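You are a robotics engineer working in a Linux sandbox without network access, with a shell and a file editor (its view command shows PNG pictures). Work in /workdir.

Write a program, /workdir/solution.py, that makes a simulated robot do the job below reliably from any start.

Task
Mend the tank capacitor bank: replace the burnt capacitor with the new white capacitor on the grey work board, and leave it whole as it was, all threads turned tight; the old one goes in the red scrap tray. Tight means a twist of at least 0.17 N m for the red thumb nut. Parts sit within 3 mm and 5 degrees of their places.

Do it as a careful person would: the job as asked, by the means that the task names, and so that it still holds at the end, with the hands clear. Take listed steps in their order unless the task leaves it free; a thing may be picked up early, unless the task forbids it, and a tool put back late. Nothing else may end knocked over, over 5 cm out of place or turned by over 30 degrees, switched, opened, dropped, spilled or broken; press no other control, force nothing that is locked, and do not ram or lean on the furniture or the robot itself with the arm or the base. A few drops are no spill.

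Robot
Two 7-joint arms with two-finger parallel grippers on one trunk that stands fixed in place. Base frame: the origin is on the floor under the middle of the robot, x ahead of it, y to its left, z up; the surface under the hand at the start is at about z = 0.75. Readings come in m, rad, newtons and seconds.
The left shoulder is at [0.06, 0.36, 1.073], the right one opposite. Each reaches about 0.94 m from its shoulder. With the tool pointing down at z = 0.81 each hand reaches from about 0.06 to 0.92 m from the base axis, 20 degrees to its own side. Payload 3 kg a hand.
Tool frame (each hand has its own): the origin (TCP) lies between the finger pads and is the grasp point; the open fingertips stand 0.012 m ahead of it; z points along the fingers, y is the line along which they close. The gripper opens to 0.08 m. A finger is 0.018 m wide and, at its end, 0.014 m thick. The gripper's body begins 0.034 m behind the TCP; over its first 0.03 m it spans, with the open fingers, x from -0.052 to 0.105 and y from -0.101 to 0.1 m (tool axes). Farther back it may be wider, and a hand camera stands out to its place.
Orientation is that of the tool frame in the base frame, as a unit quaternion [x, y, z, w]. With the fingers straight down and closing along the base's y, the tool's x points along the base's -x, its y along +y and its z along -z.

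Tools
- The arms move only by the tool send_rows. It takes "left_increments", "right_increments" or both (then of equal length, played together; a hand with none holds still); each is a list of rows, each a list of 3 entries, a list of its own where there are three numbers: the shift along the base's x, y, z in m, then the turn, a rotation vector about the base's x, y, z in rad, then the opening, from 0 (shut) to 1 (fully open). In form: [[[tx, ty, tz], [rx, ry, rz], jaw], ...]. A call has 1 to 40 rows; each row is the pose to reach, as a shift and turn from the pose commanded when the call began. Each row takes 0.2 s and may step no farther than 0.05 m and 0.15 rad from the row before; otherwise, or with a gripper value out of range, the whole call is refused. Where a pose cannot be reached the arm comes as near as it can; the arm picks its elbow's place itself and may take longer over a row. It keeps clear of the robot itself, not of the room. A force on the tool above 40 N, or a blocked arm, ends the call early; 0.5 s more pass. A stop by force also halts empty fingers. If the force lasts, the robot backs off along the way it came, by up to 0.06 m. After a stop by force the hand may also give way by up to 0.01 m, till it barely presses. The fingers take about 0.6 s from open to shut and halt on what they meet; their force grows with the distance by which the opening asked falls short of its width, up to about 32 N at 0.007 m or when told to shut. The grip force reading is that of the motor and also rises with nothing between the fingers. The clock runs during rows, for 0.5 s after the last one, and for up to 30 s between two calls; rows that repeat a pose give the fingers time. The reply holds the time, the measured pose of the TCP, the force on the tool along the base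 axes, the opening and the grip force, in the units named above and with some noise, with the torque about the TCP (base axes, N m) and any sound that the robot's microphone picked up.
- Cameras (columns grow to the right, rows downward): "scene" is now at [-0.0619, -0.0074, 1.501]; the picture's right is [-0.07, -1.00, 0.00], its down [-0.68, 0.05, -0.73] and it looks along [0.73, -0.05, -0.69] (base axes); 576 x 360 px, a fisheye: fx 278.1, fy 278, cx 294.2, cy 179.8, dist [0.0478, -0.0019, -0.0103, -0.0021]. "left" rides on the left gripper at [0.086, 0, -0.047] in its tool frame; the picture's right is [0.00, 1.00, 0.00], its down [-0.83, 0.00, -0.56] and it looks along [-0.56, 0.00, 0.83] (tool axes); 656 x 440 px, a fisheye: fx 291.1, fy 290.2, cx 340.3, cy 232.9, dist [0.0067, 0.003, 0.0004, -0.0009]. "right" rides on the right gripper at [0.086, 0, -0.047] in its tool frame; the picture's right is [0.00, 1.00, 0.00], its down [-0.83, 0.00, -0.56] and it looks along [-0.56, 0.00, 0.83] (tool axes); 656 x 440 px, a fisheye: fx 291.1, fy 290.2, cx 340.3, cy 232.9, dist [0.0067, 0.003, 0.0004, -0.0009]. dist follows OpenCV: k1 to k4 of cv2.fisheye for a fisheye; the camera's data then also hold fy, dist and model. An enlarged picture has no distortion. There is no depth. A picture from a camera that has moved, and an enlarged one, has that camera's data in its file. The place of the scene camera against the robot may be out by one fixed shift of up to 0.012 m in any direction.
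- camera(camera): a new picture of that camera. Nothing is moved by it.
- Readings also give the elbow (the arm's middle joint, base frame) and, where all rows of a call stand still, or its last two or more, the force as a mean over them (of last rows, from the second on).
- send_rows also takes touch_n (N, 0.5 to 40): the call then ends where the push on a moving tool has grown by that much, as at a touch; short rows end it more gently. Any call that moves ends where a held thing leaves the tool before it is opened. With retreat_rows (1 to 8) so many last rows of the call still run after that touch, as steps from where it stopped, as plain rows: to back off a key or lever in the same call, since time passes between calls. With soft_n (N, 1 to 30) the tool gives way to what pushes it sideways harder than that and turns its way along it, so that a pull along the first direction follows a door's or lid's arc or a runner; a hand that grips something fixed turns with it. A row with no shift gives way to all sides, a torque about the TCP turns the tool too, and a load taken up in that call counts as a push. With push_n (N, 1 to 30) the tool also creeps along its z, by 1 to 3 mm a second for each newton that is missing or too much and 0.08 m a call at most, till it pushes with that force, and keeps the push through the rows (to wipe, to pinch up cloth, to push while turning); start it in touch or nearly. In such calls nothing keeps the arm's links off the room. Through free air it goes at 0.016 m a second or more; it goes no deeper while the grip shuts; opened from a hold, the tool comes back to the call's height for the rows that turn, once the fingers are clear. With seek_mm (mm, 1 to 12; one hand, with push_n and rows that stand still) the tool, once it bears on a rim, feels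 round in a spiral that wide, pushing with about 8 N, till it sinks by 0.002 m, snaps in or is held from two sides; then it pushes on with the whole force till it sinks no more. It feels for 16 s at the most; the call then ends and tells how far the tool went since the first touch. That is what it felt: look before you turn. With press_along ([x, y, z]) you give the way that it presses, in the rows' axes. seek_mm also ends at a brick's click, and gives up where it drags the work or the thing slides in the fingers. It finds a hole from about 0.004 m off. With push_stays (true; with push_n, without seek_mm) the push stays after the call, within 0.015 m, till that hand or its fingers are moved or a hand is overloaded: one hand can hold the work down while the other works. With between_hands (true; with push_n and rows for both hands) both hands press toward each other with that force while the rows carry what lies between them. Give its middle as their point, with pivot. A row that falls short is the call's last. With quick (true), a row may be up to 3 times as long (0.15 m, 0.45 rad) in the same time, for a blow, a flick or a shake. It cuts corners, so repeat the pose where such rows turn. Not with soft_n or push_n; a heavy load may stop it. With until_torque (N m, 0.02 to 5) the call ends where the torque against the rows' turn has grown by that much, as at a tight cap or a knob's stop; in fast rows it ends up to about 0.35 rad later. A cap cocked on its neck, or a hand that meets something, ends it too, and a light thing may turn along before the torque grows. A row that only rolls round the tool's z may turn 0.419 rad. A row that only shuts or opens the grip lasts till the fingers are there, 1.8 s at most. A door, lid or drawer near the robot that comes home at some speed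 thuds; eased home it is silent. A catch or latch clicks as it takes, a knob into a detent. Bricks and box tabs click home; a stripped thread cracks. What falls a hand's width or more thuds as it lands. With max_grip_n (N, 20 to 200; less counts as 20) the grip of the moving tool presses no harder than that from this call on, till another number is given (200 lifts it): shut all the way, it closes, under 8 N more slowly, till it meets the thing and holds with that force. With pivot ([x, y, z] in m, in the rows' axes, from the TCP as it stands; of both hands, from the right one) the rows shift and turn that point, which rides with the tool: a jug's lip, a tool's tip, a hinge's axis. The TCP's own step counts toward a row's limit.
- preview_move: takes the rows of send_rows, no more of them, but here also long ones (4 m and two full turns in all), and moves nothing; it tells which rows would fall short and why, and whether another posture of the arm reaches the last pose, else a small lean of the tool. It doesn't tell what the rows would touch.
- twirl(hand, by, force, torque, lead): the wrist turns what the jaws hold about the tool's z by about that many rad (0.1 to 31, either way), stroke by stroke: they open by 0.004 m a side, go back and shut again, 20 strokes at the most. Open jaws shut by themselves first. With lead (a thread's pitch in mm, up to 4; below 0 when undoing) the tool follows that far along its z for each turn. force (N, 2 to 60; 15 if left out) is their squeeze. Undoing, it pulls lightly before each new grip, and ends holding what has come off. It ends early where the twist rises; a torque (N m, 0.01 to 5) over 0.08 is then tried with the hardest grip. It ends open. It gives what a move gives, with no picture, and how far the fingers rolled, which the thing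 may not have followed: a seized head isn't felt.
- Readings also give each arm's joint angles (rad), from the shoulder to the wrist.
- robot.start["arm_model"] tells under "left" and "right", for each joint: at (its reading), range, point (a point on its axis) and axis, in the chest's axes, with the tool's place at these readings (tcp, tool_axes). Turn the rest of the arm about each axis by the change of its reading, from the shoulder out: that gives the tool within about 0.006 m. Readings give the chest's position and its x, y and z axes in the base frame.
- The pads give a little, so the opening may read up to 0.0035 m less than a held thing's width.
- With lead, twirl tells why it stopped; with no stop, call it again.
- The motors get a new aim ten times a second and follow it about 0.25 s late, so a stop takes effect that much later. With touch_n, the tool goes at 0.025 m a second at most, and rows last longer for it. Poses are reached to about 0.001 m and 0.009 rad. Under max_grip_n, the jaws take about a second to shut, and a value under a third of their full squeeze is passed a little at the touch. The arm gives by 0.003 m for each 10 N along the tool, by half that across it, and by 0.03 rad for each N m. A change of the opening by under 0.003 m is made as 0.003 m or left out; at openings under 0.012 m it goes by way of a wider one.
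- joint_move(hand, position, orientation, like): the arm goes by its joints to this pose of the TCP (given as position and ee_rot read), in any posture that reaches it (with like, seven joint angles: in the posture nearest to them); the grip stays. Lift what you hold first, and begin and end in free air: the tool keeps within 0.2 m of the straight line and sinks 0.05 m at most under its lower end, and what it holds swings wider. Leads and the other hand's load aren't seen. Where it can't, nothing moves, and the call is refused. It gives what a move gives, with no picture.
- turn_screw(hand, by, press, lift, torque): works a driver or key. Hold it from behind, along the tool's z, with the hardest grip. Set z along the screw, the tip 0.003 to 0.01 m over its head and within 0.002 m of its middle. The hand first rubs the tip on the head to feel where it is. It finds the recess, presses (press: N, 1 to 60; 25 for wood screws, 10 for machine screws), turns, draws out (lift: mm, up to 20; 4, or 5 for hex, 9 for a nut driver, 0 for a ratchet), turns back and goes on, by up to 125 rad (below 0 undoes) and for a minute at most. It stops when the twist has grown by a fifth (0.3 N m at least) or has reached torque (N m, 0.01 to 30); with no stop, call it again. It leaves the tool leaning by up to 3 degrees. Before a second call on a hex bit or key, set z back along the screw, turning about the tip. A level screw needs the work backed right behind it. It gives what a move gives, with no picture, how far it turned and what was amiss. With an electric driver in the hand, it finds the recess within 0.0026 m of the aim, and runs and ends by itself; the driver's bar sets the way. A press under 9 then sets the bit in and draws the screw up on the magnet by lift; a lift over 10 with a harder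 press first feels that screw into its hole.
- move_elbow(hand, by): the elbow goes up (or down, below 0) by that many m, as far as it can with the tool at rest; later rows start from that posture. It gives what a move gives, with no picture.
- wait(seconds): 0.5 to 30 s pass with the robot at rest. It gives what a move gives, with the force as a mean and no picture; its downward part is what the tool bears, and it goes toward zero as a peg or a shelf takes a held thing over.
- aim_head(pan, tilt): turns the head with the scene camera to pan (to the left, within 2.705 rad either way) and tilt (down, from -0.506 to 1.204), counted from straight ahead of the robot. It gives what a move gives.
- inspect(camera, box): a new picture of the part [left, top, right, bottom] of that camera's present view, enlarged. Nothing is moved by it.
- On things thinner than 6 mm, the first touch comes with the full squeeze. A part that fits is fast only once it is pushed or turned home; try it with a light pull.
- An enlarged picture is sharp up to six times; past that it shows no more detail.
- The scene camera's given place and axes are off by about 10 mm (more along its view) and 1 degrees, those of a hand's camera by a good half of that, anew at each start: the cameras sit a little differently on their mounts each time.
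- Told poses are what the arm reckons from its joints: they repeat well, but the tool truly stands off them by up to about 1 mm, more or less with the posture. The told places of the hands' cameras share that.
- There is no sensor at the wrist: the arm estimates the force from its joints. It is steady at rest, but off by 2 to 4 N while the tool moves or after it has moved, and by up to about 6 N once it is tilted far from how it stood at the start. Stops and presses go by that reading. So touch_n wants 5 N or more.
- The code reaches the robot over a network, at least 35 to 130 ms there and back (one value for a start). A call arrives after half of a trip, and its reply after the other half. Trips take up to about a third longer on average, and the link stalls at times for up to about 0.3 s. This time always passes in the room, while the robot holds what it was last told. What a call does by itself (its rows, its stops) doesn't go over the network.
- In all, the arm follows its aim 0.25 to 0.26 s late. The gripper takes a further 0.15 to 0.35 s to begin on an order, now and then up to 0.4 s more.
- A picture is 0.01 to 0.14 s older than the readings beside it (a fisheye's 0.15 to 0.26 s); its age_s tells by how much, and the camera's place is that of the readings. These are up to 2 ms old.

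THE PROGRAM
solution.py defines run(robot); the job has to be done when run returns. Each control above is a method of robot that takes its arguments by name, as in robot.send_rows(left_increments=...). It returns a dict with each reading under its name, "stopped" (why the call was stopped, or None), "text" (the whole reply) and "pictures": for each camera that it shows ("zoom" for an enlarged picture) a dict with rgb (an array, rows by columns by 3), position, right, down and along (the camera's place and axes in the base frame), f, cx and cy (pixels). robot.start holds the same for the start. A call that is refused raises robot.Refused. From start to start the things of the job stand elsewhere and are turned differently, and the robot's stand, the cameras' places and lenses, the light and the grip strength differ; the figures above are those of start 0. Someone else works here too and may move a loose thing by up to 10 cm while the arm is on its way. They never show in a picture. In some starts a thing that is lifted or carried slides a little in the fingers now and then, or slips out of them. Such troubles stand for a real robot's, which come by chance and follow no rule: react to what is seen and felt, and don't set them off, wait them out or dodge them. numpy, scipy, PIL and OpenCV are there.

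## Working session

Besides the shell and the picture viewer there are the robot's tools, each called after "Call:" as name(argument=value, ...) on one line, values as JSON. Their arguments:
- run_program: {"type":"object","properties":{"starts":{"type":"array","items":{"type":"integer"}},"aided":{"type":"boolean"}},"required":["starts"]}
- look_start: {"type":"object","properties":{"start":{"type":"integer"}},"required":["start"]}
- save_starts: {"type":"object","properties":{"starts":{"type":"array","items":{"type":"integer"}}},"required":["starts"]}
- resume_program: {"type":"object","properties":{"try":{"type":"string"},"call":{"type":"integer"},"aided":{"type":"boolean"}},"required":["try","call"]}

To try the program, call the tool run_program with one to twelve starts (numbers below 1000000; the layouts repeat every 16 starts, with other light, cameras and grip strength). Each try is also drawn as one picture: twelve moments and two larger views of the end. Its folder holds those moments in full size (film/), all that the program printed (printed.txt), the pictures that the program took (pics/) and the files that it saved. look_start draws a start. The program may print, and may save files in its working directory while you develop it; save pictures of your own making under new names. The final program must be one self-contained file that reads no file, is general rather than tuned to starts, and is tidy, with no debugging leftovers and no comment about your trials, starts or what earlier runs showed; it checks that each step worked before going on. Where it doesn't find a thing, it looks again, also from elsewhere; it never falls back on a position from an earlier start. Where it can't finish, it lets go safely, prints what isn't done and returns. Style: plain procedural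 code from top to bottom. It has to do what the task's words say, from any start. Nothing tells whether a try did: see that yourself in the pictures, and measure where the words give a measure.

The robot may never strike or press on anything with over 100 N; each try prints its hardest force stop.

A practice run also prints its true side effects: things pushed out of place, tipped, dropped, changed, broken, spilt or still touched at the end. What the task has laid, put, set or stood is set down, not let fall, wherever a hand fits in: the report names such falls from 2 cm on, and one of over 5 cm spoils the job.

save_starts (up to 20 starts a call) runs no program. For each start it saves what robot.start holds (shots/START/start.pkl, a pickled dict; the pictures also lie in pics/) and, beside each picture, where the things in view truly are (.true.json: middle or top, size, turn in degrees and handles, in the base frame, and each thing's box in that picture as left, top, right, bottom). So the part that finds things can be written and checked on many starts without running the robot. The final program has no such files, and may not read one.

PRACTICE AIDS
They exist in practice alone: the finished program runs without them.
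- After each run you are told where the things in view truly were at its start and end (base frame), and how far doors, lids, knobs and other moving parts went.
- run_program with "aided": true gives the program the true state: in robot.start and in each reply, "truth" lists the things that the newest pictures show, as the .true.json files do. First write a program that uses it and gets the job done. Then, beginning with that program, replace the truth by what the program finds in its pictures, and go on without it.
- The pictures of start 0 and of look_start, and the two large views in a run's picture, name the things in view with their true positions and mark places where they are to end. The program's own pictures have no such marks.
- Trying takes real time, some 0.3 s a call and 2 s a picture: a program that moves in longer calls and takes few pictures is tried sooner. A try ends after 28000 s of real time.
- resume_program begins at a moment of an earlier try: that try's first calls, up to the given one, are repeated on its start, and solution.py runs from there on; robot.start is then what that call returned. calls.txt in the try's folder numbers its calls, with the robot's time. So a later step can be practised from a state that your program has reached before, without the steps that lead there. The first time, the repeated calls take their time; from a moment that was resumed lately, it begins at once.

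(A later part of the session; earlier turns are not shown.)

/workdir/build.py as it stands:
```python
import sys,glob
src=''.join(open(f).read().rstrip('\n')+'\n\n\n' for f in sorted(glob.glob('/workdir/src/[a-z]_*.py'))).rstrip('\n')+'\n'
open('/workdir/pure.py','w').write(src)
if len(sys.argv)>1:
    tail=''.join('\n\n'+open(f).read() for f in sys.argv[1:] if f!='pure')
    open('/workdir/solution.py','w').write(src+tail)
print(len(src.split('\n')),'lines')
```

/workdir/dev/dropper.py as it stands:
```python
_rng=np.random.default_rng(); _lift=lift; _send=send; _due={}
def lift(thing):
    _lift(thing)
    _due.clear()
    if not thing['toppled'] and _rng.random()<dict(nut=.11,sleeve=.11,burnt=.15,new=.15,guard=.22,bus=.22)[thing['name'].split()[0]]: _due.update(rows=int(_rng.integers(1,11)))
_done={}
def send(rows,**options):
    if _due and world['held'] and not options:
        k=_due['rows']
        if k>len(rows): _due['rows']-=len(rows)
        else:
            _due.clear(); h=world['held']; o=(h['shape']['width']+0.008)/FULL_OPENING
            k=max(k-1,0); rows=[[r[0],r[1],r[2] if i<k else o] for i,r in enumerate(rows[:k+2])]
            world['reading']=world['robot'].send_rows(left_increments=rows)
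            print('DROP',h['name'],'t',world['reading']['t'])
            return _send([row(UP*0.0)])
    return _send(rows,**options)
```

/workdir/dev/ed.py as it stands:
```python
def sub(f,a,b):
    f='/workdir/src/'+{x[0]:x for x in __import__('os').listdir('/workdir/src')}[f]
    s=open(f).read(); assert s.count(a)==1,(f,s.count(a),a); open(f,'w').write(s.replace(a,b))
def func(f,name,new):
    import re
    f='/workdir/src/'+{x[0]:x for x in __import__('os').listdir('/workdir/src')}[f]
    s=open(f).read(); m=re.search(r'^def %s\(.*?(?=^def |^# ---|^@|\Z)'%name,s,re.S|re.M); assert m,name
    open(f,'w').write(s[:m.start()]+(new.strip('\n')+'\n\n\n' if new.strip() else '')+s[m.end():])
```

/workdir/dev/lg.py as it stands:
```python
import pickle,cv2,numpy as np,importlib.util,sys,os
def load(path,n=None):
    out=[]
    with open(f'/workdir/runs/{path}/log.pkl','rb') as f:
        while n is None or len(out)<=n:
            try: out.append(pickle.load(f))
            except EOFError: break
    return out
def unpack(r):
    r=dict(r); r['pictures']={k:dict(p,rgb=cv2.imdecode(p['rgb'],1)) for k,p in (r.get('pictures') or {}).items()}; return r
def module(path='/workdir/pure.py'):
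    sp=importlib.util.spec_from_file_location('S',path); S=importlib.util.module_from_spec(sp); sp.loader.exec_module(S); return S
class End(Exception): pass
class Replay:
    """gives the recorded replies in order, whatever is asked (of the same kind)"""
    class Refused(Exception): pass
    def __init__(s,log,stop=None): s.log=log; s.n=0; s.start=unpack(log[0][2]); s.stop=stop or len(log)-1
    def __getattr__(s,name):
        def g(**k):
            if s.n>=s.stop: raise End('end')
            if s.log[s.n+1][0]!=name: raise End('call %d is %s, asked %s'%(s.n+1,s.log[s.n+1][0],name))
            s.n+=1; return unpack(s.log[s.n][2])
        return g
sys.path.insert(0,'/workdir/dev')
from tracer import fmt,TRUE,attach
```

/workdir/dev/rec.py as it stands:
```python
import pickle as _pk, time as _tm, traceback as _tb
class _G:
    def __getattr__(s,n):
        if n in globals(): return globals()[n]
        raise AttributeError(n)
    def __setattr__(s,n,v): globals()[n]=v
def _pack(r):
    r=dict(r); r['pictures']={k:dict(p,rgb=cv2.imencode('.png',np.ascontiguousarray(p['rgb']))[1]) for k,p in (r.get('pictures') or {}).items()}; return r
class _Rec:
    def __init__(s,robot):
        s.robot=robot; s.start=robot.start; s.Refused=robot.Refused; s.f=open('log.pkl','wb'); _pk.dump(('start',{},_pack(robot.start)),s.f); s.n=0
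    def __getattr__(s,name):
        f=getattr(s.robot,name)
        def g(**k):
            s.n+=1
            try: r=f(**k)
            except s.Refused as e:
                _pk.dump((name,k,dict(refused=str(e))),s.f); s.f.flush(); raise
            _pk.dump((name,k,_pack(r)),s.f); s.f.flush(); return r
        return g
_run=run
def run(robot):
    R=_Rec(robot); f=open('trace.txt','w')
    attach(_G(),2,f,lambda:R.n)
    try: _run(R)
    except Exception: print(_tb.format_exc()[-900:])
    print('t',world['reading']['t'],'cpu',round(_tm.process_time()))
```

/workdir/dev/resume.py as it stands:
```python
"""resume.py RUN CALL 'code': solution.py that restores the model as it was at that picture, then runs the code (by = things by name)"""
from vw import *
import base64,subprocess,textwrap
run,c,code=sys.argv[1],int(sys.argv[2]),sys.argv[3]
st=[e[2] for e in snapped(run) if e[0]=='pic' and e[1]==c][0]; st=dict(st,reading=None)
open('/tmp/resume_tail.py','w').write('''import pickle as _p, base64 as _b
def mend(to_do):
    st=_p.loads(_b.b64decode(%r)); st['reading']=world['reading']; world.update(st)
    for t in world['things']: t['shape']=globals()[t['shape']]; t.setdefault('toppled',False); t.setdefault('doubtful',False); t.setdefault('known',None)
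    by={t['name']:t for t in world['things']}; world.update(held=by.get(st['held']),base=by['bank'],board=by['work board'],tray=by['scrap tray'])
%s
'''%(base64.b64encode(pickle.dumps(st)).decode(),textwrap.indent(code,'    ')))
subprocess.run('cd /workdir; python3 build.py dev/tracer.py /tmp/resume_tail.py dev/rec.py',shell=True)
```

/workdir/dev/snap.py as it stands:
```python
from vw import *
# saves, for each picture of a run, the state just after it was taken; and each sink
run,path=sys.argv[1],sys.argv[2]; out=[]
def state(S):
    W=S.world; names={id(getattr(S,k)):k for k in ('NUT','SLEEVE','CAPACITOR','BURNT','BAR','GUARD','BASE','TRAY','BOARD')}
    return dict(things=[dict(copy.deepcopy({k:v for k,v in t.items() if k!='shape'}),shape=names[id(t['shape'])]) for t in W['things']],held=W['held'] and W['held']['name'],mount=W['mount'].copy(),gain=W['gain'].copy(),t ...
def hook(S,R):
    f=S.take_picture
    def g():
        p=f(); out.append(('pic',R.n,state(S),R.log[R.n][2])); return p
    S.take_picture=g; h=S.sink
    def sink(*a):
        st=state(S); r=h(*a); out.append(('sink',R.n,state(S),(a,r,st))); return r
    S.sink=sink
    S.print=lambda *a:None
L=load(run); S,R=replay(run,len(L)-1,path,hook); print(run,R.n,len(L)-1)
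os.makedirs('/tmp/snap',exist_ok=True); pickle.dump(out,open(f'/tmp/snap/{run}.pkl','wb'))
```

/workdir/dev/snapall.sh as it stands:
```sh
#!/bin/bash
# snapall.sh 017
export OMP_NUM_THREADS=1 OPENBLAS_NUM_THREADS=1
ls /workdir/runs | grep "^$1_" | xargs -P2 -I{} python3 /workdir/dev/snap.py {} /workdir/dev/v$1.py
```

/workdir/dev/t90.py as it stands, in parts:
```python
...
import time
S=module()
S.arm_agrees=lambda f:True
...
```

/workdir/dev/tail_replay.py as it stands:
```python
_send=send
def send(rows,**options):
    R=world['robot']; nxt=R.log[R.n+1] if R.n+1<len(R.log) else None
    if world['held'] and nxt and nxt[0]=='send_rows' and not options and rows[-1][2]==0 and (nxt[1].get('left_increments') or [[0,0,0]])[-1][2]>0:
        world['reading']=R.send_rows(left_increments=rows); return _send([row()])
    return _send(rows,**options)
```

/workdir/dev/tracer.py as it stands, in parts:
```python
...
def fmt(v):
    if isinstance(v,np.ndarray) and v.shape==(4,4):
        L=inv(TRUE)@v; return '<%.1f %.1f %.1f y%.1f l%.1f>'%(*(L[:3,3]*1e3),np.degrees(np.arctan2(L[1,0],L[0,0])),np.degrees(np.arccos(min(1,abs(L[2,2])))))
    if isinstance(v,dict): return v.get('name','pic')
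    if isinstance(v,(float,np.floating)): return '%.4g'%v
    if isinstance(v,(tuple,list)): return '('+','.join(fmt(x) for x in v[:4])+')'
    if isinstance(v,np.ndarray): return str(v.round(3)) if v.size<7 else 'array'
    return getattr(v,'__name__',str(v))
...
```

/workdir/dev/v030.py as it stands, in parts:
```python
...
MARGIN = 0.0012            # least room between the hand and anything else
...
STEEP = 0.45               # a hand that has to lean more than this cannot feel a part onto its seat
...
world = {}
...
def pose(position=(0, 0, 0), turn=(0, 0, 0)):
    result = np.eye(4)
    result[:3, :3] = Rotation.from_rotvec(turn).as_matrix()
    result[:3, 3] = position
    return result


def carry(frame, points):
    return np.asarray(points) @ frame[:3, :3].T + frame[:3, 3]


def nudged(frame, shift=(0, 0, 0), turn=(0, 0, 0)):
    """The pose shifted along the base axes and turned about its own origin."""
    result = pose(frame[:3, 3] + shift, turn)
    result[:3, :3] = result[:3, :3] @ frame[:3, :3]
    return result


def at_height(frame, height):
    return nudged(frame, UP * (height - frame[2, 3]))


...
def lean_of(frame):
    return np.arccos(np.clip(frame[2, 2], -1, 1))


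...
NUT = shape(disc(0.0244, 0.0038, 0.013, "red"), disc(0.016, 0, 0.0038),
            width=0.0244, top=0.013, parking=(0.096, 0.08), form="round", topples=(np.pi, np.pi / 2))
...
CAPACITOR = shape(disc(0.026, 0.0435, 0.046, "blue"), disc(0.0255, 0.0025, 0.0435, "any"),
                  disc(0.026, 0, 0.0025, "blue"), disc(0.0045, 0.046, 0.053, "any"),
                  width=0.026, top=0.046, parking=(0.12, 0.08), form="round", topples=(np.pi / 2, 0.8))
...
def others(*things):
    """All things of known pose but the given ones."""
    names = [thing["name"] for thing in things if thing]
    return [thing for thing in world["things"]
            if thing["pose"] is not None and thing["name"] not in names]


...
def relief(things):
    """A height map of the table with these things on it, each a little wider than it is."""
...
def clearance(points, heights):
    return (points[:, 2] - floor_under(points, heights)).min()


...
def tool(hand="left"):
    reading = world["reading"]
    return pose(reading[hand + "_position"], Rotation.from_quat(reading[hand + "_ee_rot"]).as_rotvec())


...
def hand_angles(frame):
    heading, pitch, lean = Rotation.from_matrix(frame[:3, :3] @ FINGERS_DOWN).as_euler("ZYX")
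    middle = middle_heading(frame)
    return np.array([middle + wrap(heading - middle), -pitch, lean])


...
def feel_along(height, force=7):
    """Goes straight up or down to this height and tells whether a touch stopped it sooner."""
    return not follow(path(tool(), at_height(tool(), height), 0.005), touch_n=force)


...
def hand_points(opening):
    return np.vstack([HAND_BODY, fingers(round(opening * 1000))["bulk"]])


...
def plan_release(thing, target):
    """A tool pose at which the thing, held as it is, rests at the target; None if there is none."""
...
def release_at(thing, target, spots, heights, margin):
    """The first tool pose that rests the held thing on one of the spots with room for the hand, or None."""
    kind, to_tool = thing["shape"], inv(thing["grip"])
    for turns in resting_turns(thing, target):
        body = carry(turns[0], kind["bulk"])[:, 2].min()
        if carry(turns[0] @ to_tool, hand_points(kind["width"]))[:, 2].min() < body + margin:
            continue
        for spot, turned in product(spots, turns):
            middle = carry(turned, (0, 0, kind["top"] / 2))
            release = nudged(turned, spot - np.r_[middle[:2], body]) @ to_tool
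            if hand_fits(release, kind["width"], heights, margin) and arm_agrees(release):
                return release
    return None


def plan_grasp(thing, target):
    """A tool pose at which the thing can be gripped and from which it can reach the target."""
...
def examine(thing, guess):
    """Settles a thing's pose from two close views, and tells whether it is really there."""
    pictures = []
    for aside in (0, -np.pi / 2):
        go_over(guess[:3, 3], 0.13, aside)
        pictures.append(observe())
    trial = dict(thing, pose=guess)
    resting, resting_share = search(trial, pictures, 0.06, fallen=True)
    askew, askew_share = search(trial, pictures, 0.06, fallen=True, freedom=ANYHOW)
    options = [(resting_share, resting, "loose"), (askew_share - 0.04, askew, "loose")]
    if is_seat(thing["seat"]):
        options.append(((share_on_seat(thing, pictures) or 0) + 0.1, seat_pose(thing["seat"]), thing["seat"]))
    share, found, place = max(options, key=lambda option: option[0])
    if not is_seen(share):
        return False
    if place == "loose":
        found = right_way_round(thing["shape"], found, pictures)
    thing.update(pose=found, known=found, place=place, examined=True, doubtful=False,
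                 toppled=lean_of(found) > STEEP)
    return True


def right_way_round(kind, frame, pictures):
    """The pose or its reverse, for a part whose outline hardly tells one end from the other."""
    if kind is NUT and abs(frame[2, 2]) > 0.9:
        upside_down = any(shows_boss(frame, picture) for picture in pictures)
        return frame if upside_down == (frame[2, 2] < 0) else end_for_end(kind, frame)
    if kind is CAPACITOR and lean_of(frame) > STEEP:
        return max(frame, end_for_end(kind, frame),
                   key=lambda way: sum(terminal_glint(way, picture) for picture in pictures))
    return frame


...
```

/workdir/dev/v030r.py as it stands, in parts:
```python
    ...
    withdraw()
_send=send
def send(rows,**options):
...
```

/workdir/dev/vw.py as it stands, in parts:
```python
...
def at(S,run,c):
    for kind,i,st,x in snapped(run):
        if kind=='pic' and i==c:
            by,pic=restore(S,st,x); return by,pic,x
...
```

```bash
cd /workdir && grep -n "snap" dev/snapall.sh; cat > dev/v030r.py < dev/v030.py; cat dev/tail_replay.py >> dev/v030r.py; sed -i 's/^_send=send$/_send=send/' dev/v030r.py; export OMP_NUM_THREADS=1 OPENBLAS_NUM_THREADS=1; printf "11\n4\n" | timeout 500 xargs -P2 -I{} python3 dev/snap.py 030_start{} dev/v030r.py
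```

```text
2:# snapall.sh 017
4:ls /workdir/runs | grep "^$1_" | xargs -P2 -I{} python3 /workdir/dev/snap.py {} /workdir/dev/v$1.py
030_start11 285 285
030_start4 235 235
```

```bash
cd /workdir && python3 - <<'E'
exec(open('/workdir/dev/ed.py').read())
sub('c','at_height(tool(), height), 0.005), touch_n=force)','at_height(tool(), height), 0.003), touch_n=force)')
sub('d','''        body = carry(turns[0], kind["bulk"])[:, 2].min()
        if carry(turns[0] @ to_tool, hand_points(kind["width"]))[:, 2].min() < body + margin:
            continue
''','''        body = carry(turns[0], kind["bulk"])[:, 2].min()
        tips = carry(turns[0] @ to_tool, hand_points(kind["width"]))[:, 2].min()
        if thing["toppled"] and tips > body - 0.002:
            body = min(body, tips - 1.5 * MARGIN)   # to be turned far enough, it may have to fall a little
        if tips < body + margin:
            continue
''')
sub('e','''right_way_round(thing["shape"], found, pictures)''','''right_way_round(thing, found, pictures)''')
sub('e','''def right_way_round(kind, frame, pictures):
    """The pose or its reverse, for a part whose outline hardly tells one end from the other."""
''','''def right_way_round(thing, frame, pictures):
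    """The pose or its reverse, for a part whose outline hardly tells one end from the other."""
    kind, known = thing["shape"], thing["known"]
''')
sub('e','''    if kind is CAPACITOR and lean_of(frame) > STEEP:
''','''    if kind is NUT and known is not None and frame[:2, 2] @ known[:2, 2] < -0.3:
        return frame @ pose(2 * kind["middle"], (np.pi, 0, 0))   # it points the way that it last leaned
    if kind is CAPACITOR and lean_of(frame) > STEEP:
''')
E
python3 build.py; cat > dev/t93.py <<'E'
from vw import *
import time
S=module(); S.arm_agrees=lambda f:True
by,pic,x=at(S,'030_start11',45); n=by['nut 1']
B=S.world['board']['pose']
def show(f):
    f=S.nudged(f,-S.UP*S.clearance(S.carry(f,n['shape']['bulk']),S.relief(S.others(n))))
    n.update(pose=f,toppled=True,place='loose'); t=time.time(); p=S.plan_grasp(n,'parked')
    if p is None: print(fmt(f),None); return
    grip=np.linalg.inv(p)@f; r=S.plan_release(dict(n,grip=grip),'parked'); e=r@grip
    print(fmt(f),'grasp',S.hand_angles(p).round(2),grip[:3,3].round(4),'release',S.hand_angles(r).round(2),'lean %.0f'%np.degrees(S.lean_of(e)),'gap %.1f'%(1e3*S.clearance(S.carry(e,n['shape']['bulk']),S.relief(S.others(n)))),'%.1f s'%(time.time()-t))
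for xy in ((-0.092,0.071),(-0.18,0.126),(-0.21,0.176),(0.1,0.08)):
    show(B@S.pose((*xy,0),(np.pi,0,0)))
for yaw in np.arange(8)*np.pi/4:
    show(B@S.pose((-0.195,0.145,0),(0,0,yaw))@S.pose(turn=(np.pi/2,0,0)))
E
cd dev; python3 t93.py; git -C /workdir status 2>/dev/null | head -1; sed 's/S=module()/S=module("\/workdir\/dev\/v030.py")/' t93.py > /tmp/t93b.py; PYTHONPATH=. python3 /tmp/t93b.py
```

```text
1551 lines
<-93.8 72.2 12.4 y-0.1 l0.0> grasp [-0.53  0.52 -0.  ] [0.0018 0.     0.003 ] release [-3.14 -0.87 -0.  ] lean 100 gap 1.5 0.2 s
<-181.7 127.4 6.4 y-0.1 l0.0> grasp [-0.79  0.45 -0.  ] [0.0015 0.     0.0032] release [-3.14 -0.89 -0.  ] lean 103 gap 2.5 0.3 s
<-211.6 177.5 6.4 y-0.1 l0.0> grasp [-0.79 -0.67  0.  ] [-0.0022  0.      0.0027] release [-0.79  0.52 -0.  ] lean 112 gap 0.1 0.2 s
<98.2 80.9 12.4 y-0.1 l0.0> grasp [ 1.31 -0.83  0.  ] [-0.0026  0.      0.0024] release [-0.79  0.52 -0.  ] lean 103 gap 1.9 0.2 s
<-196.6 146.5 5.7 y-0.1 l90.0> grasp [-0.79 -0.3   0.  ] [0.0023 0.     0.006 ] release [-0.79  0.42  0.  ] lean 49 gap 3.3 0.1 s
<-196.6 146.5 5.7 y44.9 l90.0> grasp [-0.   -0.53 -0.  ] [-0.0003  0.      0.0085] release [-0.79  0.4  -0.  ] lean 37 gap 3.7 0.1 s
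<-196.6 146.5 5.7 y89.9 l90.0> grasp [ 0.78 -0.83  0.  ] [-0.001   0.      0.0063] release [-0.79  0.1   0.  ] lean 37 gap 3.5 0.1 s
<-196.6 146.5 5.7 y134.9 l90.0> grasp [-1.57  0.52  0.  ] [0.0003 0.     0.0085] release [-0.53 -0.4  -0.  ] lean 37 gap 3.7 0.1 s
<-196.6 146.5 5.7 y179.9 l90.0> grasp [-0.79  0.52  0.  ] [ 0.0003 -0.      0.0085] release [-0.53 -0.4  -0.  ] lean 37 gap 3.7 0.1 s
<-196.6 146.5 5.7 y-135.1 l90.0> grasp [-3.14 -0.82  0.  ] [-0.001   0.      0.0063] release [-0.79  0.1   0.  ] lean 37 gap 3.5 0.1 s
<-196.6 146.5 5.7 y-90.1 l90.0> grasp [-2.36 -0.52  0.  ] [-0.0003 -0.      0.0085] release [-0.79  0.4   0.  ] lean 37 gap 3.7 0.1 s
<-196.6 146.5 5.7 y-45.1 l90.0> grasp [-1.57 -0.38  0.  ] [0.0019 0.     0.0061] release [-0.79  0.35  0.  ] lean 49 gap 3.0 0.1 sTraceback (most recent call last):
  File "/tmp/t93b.py", line 1, in <module>
    from vw import *
  File "/workdir/dev/vw.py", line 1, in <module>
    from lg import *
  File "/workdir/dev/lg.py", line 1, in <module>
    import pickle,cv2,numpy as np,importlib.util,sys,os
ModuleNotFoundError: No module named 'cv2'
```

```bash
cd /workdir/dev && python3 resume.py 030_start11 45 "g=by['nut 1']; g['pose']=world['base']['pose']@pose((-0.09,0.07,0)); find(g); transfer(g,'parked'); print('parked',fmt(g['pose'])); transfer(g,g['seat'])"
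```

```text
1551 lines
```

Call:
resume_program(try="030_start11", call=45, aided=true)

```text
start 11: the program ran to its end; ended at 220 s after 79 calls; force stops 0; side effects: none; picture: runs/031_start11/film.png
truly, at the start (base frame, m): white capacitor middle [0.802, 0.095, 0.796], turned -135.0 degrees; white capacitor middle [0.776, 0.069, 0.796], turned -135.0 degrees; white capacitor middle [0.709, 0.117, 0.782], turned -99.0 degrees; white capacitor middle [0.725, 0.019, 0.796], turned -135.0 degrees; copper bus bar middle [0.764, 0.057, 0.824], turned -135.0 degrees; blue spacer sleeve middle [0.704, -0.003, 0.828], turned -135.0 degrees; yellow guard middle [0.764, 0.057, 0.846], turned -135.0 degrees; red thumb nut middle [0.823, 0.116, 0.847], turned -135.0 degrees; red thumb nut middle [0.704, -0.003, 0.847], turned -135.0 degrees; burnt capacitor middle [0.751, 0.044, 0.796], turned -135.0 degrees; red scrap tray top [0.559, -0.099, 0.76], turned -135.0 degrees; red scrap tray middle [0.559, -0.099, 0.77], turned -135.0 degrees; tank bank leaflet middle [0.817, -0.196, 0.883], turned -137.0 degrees; capacitor bank base middle [0.764, 0.057, 0.806], turned -135.0 degrees; gate transformer board middle [0.838, -0.444, 0.764], turned 40.0 degrees; grey work board middle [0.764, 0.057, 0.758], turned -135.0 degrees
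truly, at the end (base frame, m): white capacitor middle [0.802, 0.094, 0.796], turned -136.0 degrees; white capacitor middle [0.776, 0.069, 0.796], turned -136.0 degrees; white capacitor middle [0.709, 0.117, 0.782], turned -99.0 degrees; white capacitor middle [0.725, 0.019, 0.796], turned -136.0 degrees; copper bus bar middle [0.763, 0.056, 0.825], turned -136.0 degrees; blue spacer sleeve middle [0.823, 0.115, 0.828], turned -136.0 degrees; blue spacer sleeve middle [0.703, -0.002, 0.828], turned -136.0 degrees; yellow guard middle [0.763, 0.056, 0.847], turned -136.0 degrees; red thumb nut middle [0.823, 0.115, 0.847], turned -136.0 degrees; red thumb nut middle [0.703, -0.003, 0.853], turned 0.0 degrees; burnt capacitor middle [0.75, 0.044, 0.796], turned -136.0 degrees; red scrap tray top [0.559, -0.099, 0.76], turned -135.0 degrees; capacitor bank base middle [0.763, 0.056, 0.806], turned -136.0 degrees; grey work board middle [0.764, 0.057, 0.758], turned -135.0 degrees; tank bank leaflet middle [0.817, -0.196, 0.883], turned -137.0 degrees; red scrap tray middle [0.559, -0.099, 0.77], turned -135.0 degrees
parked <-198.0 146.0 -6.6 y13.5 l0.0>
The bank is mended.
t 219.5 cpu 13
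```

```bash
cd /workdir && r=$(ls -d runs/*_start11 | tail -1); echo $r; grep -v "search\|track_bank" $r/trace.txt | cut -c1-150
```

```text
runs/031_start11
 110.2 0 > find nut 1
 119.5 6    examine nut 1 <-92.3 71.1 -0.6 y-1.2 l0.0> = True <-92.1 71.0 12.4 y-4.2 l0.0> loose
 119.5 6 > transfer nut 1 parked
 128.1 13    aim plan_grasp nut 1 parked 0.05 = <-92.1 71.0 15.9 y104.9 l30.1> 
 134.3 17    lift nut 1 = None grip [ 1.8 -0.   3.5]
 143.5 21    track_load = None grip [1.8 0.  1.9]
 145.2 24    track_load = None grip [1.8 0.  1.8]
 145.2 25    aim plan_release nut 1 parked 0.016 = <-198.1 147.2 9.8 y-60.1 l49.4> 
 148.7 27    sink 0.7658 0.008 = -0.0004408 F[1.1, -0.3, 1.0]
 150.8 30    track nut 1 = False <-197.4 144.6 10.0 y-136.1 l43.8> 0.4641
 150.8 30 > find nut 1
 163.5 37    examine nut 1 <-194.3 149.3 5.7 y32.1 l90.0> = True <-194.1 149.8 6.3 y32.7 l87.4> loose
 172.1 44    aim plan_grasp nut 1 parked 0.05 = <-191.9 146.4 14.0 y122.5 l30.1> 
 177.9 48    lift nut 1 = None grip [-0.6  0.   8.6]
 181.8 51    track_load = None grip [-0.6 -0.   8.2]
 181.8 52    aim plan_release nut 1 parked 0.016 = <-193.6 146.7 9.5 y89.9 l19.9> 
 185.2 54    sink 0.7655 0.008 = -0.00125 F[0.7, 0.5, 0.7]
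 187.3 57 > find nut 1
 194.7 63    examine nut 1 <-197.9 145.8 -6.6 y8.2 l0.0> = True <-198.0 146.0 -6.6 y13.5 l0.0> loose
 194.7 63 > transfer nut 1 (-0.084,0.0908)
 201.1 65    aim plan_grasp nut 1 (-0.084,0.0908) 0.05 = <-198.0 146.0 7.6 y89.9 l0.0> 
 207.2 69    lift nut 1 = None grip [-0.5 -0.  13.5]
 210.4 71    track_load = None grip [-0.5 -0.  13.7]
 210.4 71    aim plan_release nut 1 (-0.084,0.0908) 0.016 = <-85.9 1.3 103.9 y89.9 l0.0> 
 213.6 73    sink 0.8599 0.008 = -0.000663 F[-1.1, -0.2, -1.0]
 215.9 76    height_on_stud nut 1 = 0.09079 
 215.9 76 > withdraw
```

```bash
cd /workdir && sed -i 's/dict(nut=.11,sleeve=.11,burnt=.15,new=.15,guard=.22,bus=.22)/dict(nut=.2,sleeve=.08,burnt=.12,new=.15,guard=.22,bus=.12)/' dev/dropper.py && python3 build.py dev/tracer.py dev/dropper.py dev/rec.py && cp pure.py dev/v032.py && cat pure.py dev/tail_replay.py > dev/v032r.py
```

```text
1551 lines
```

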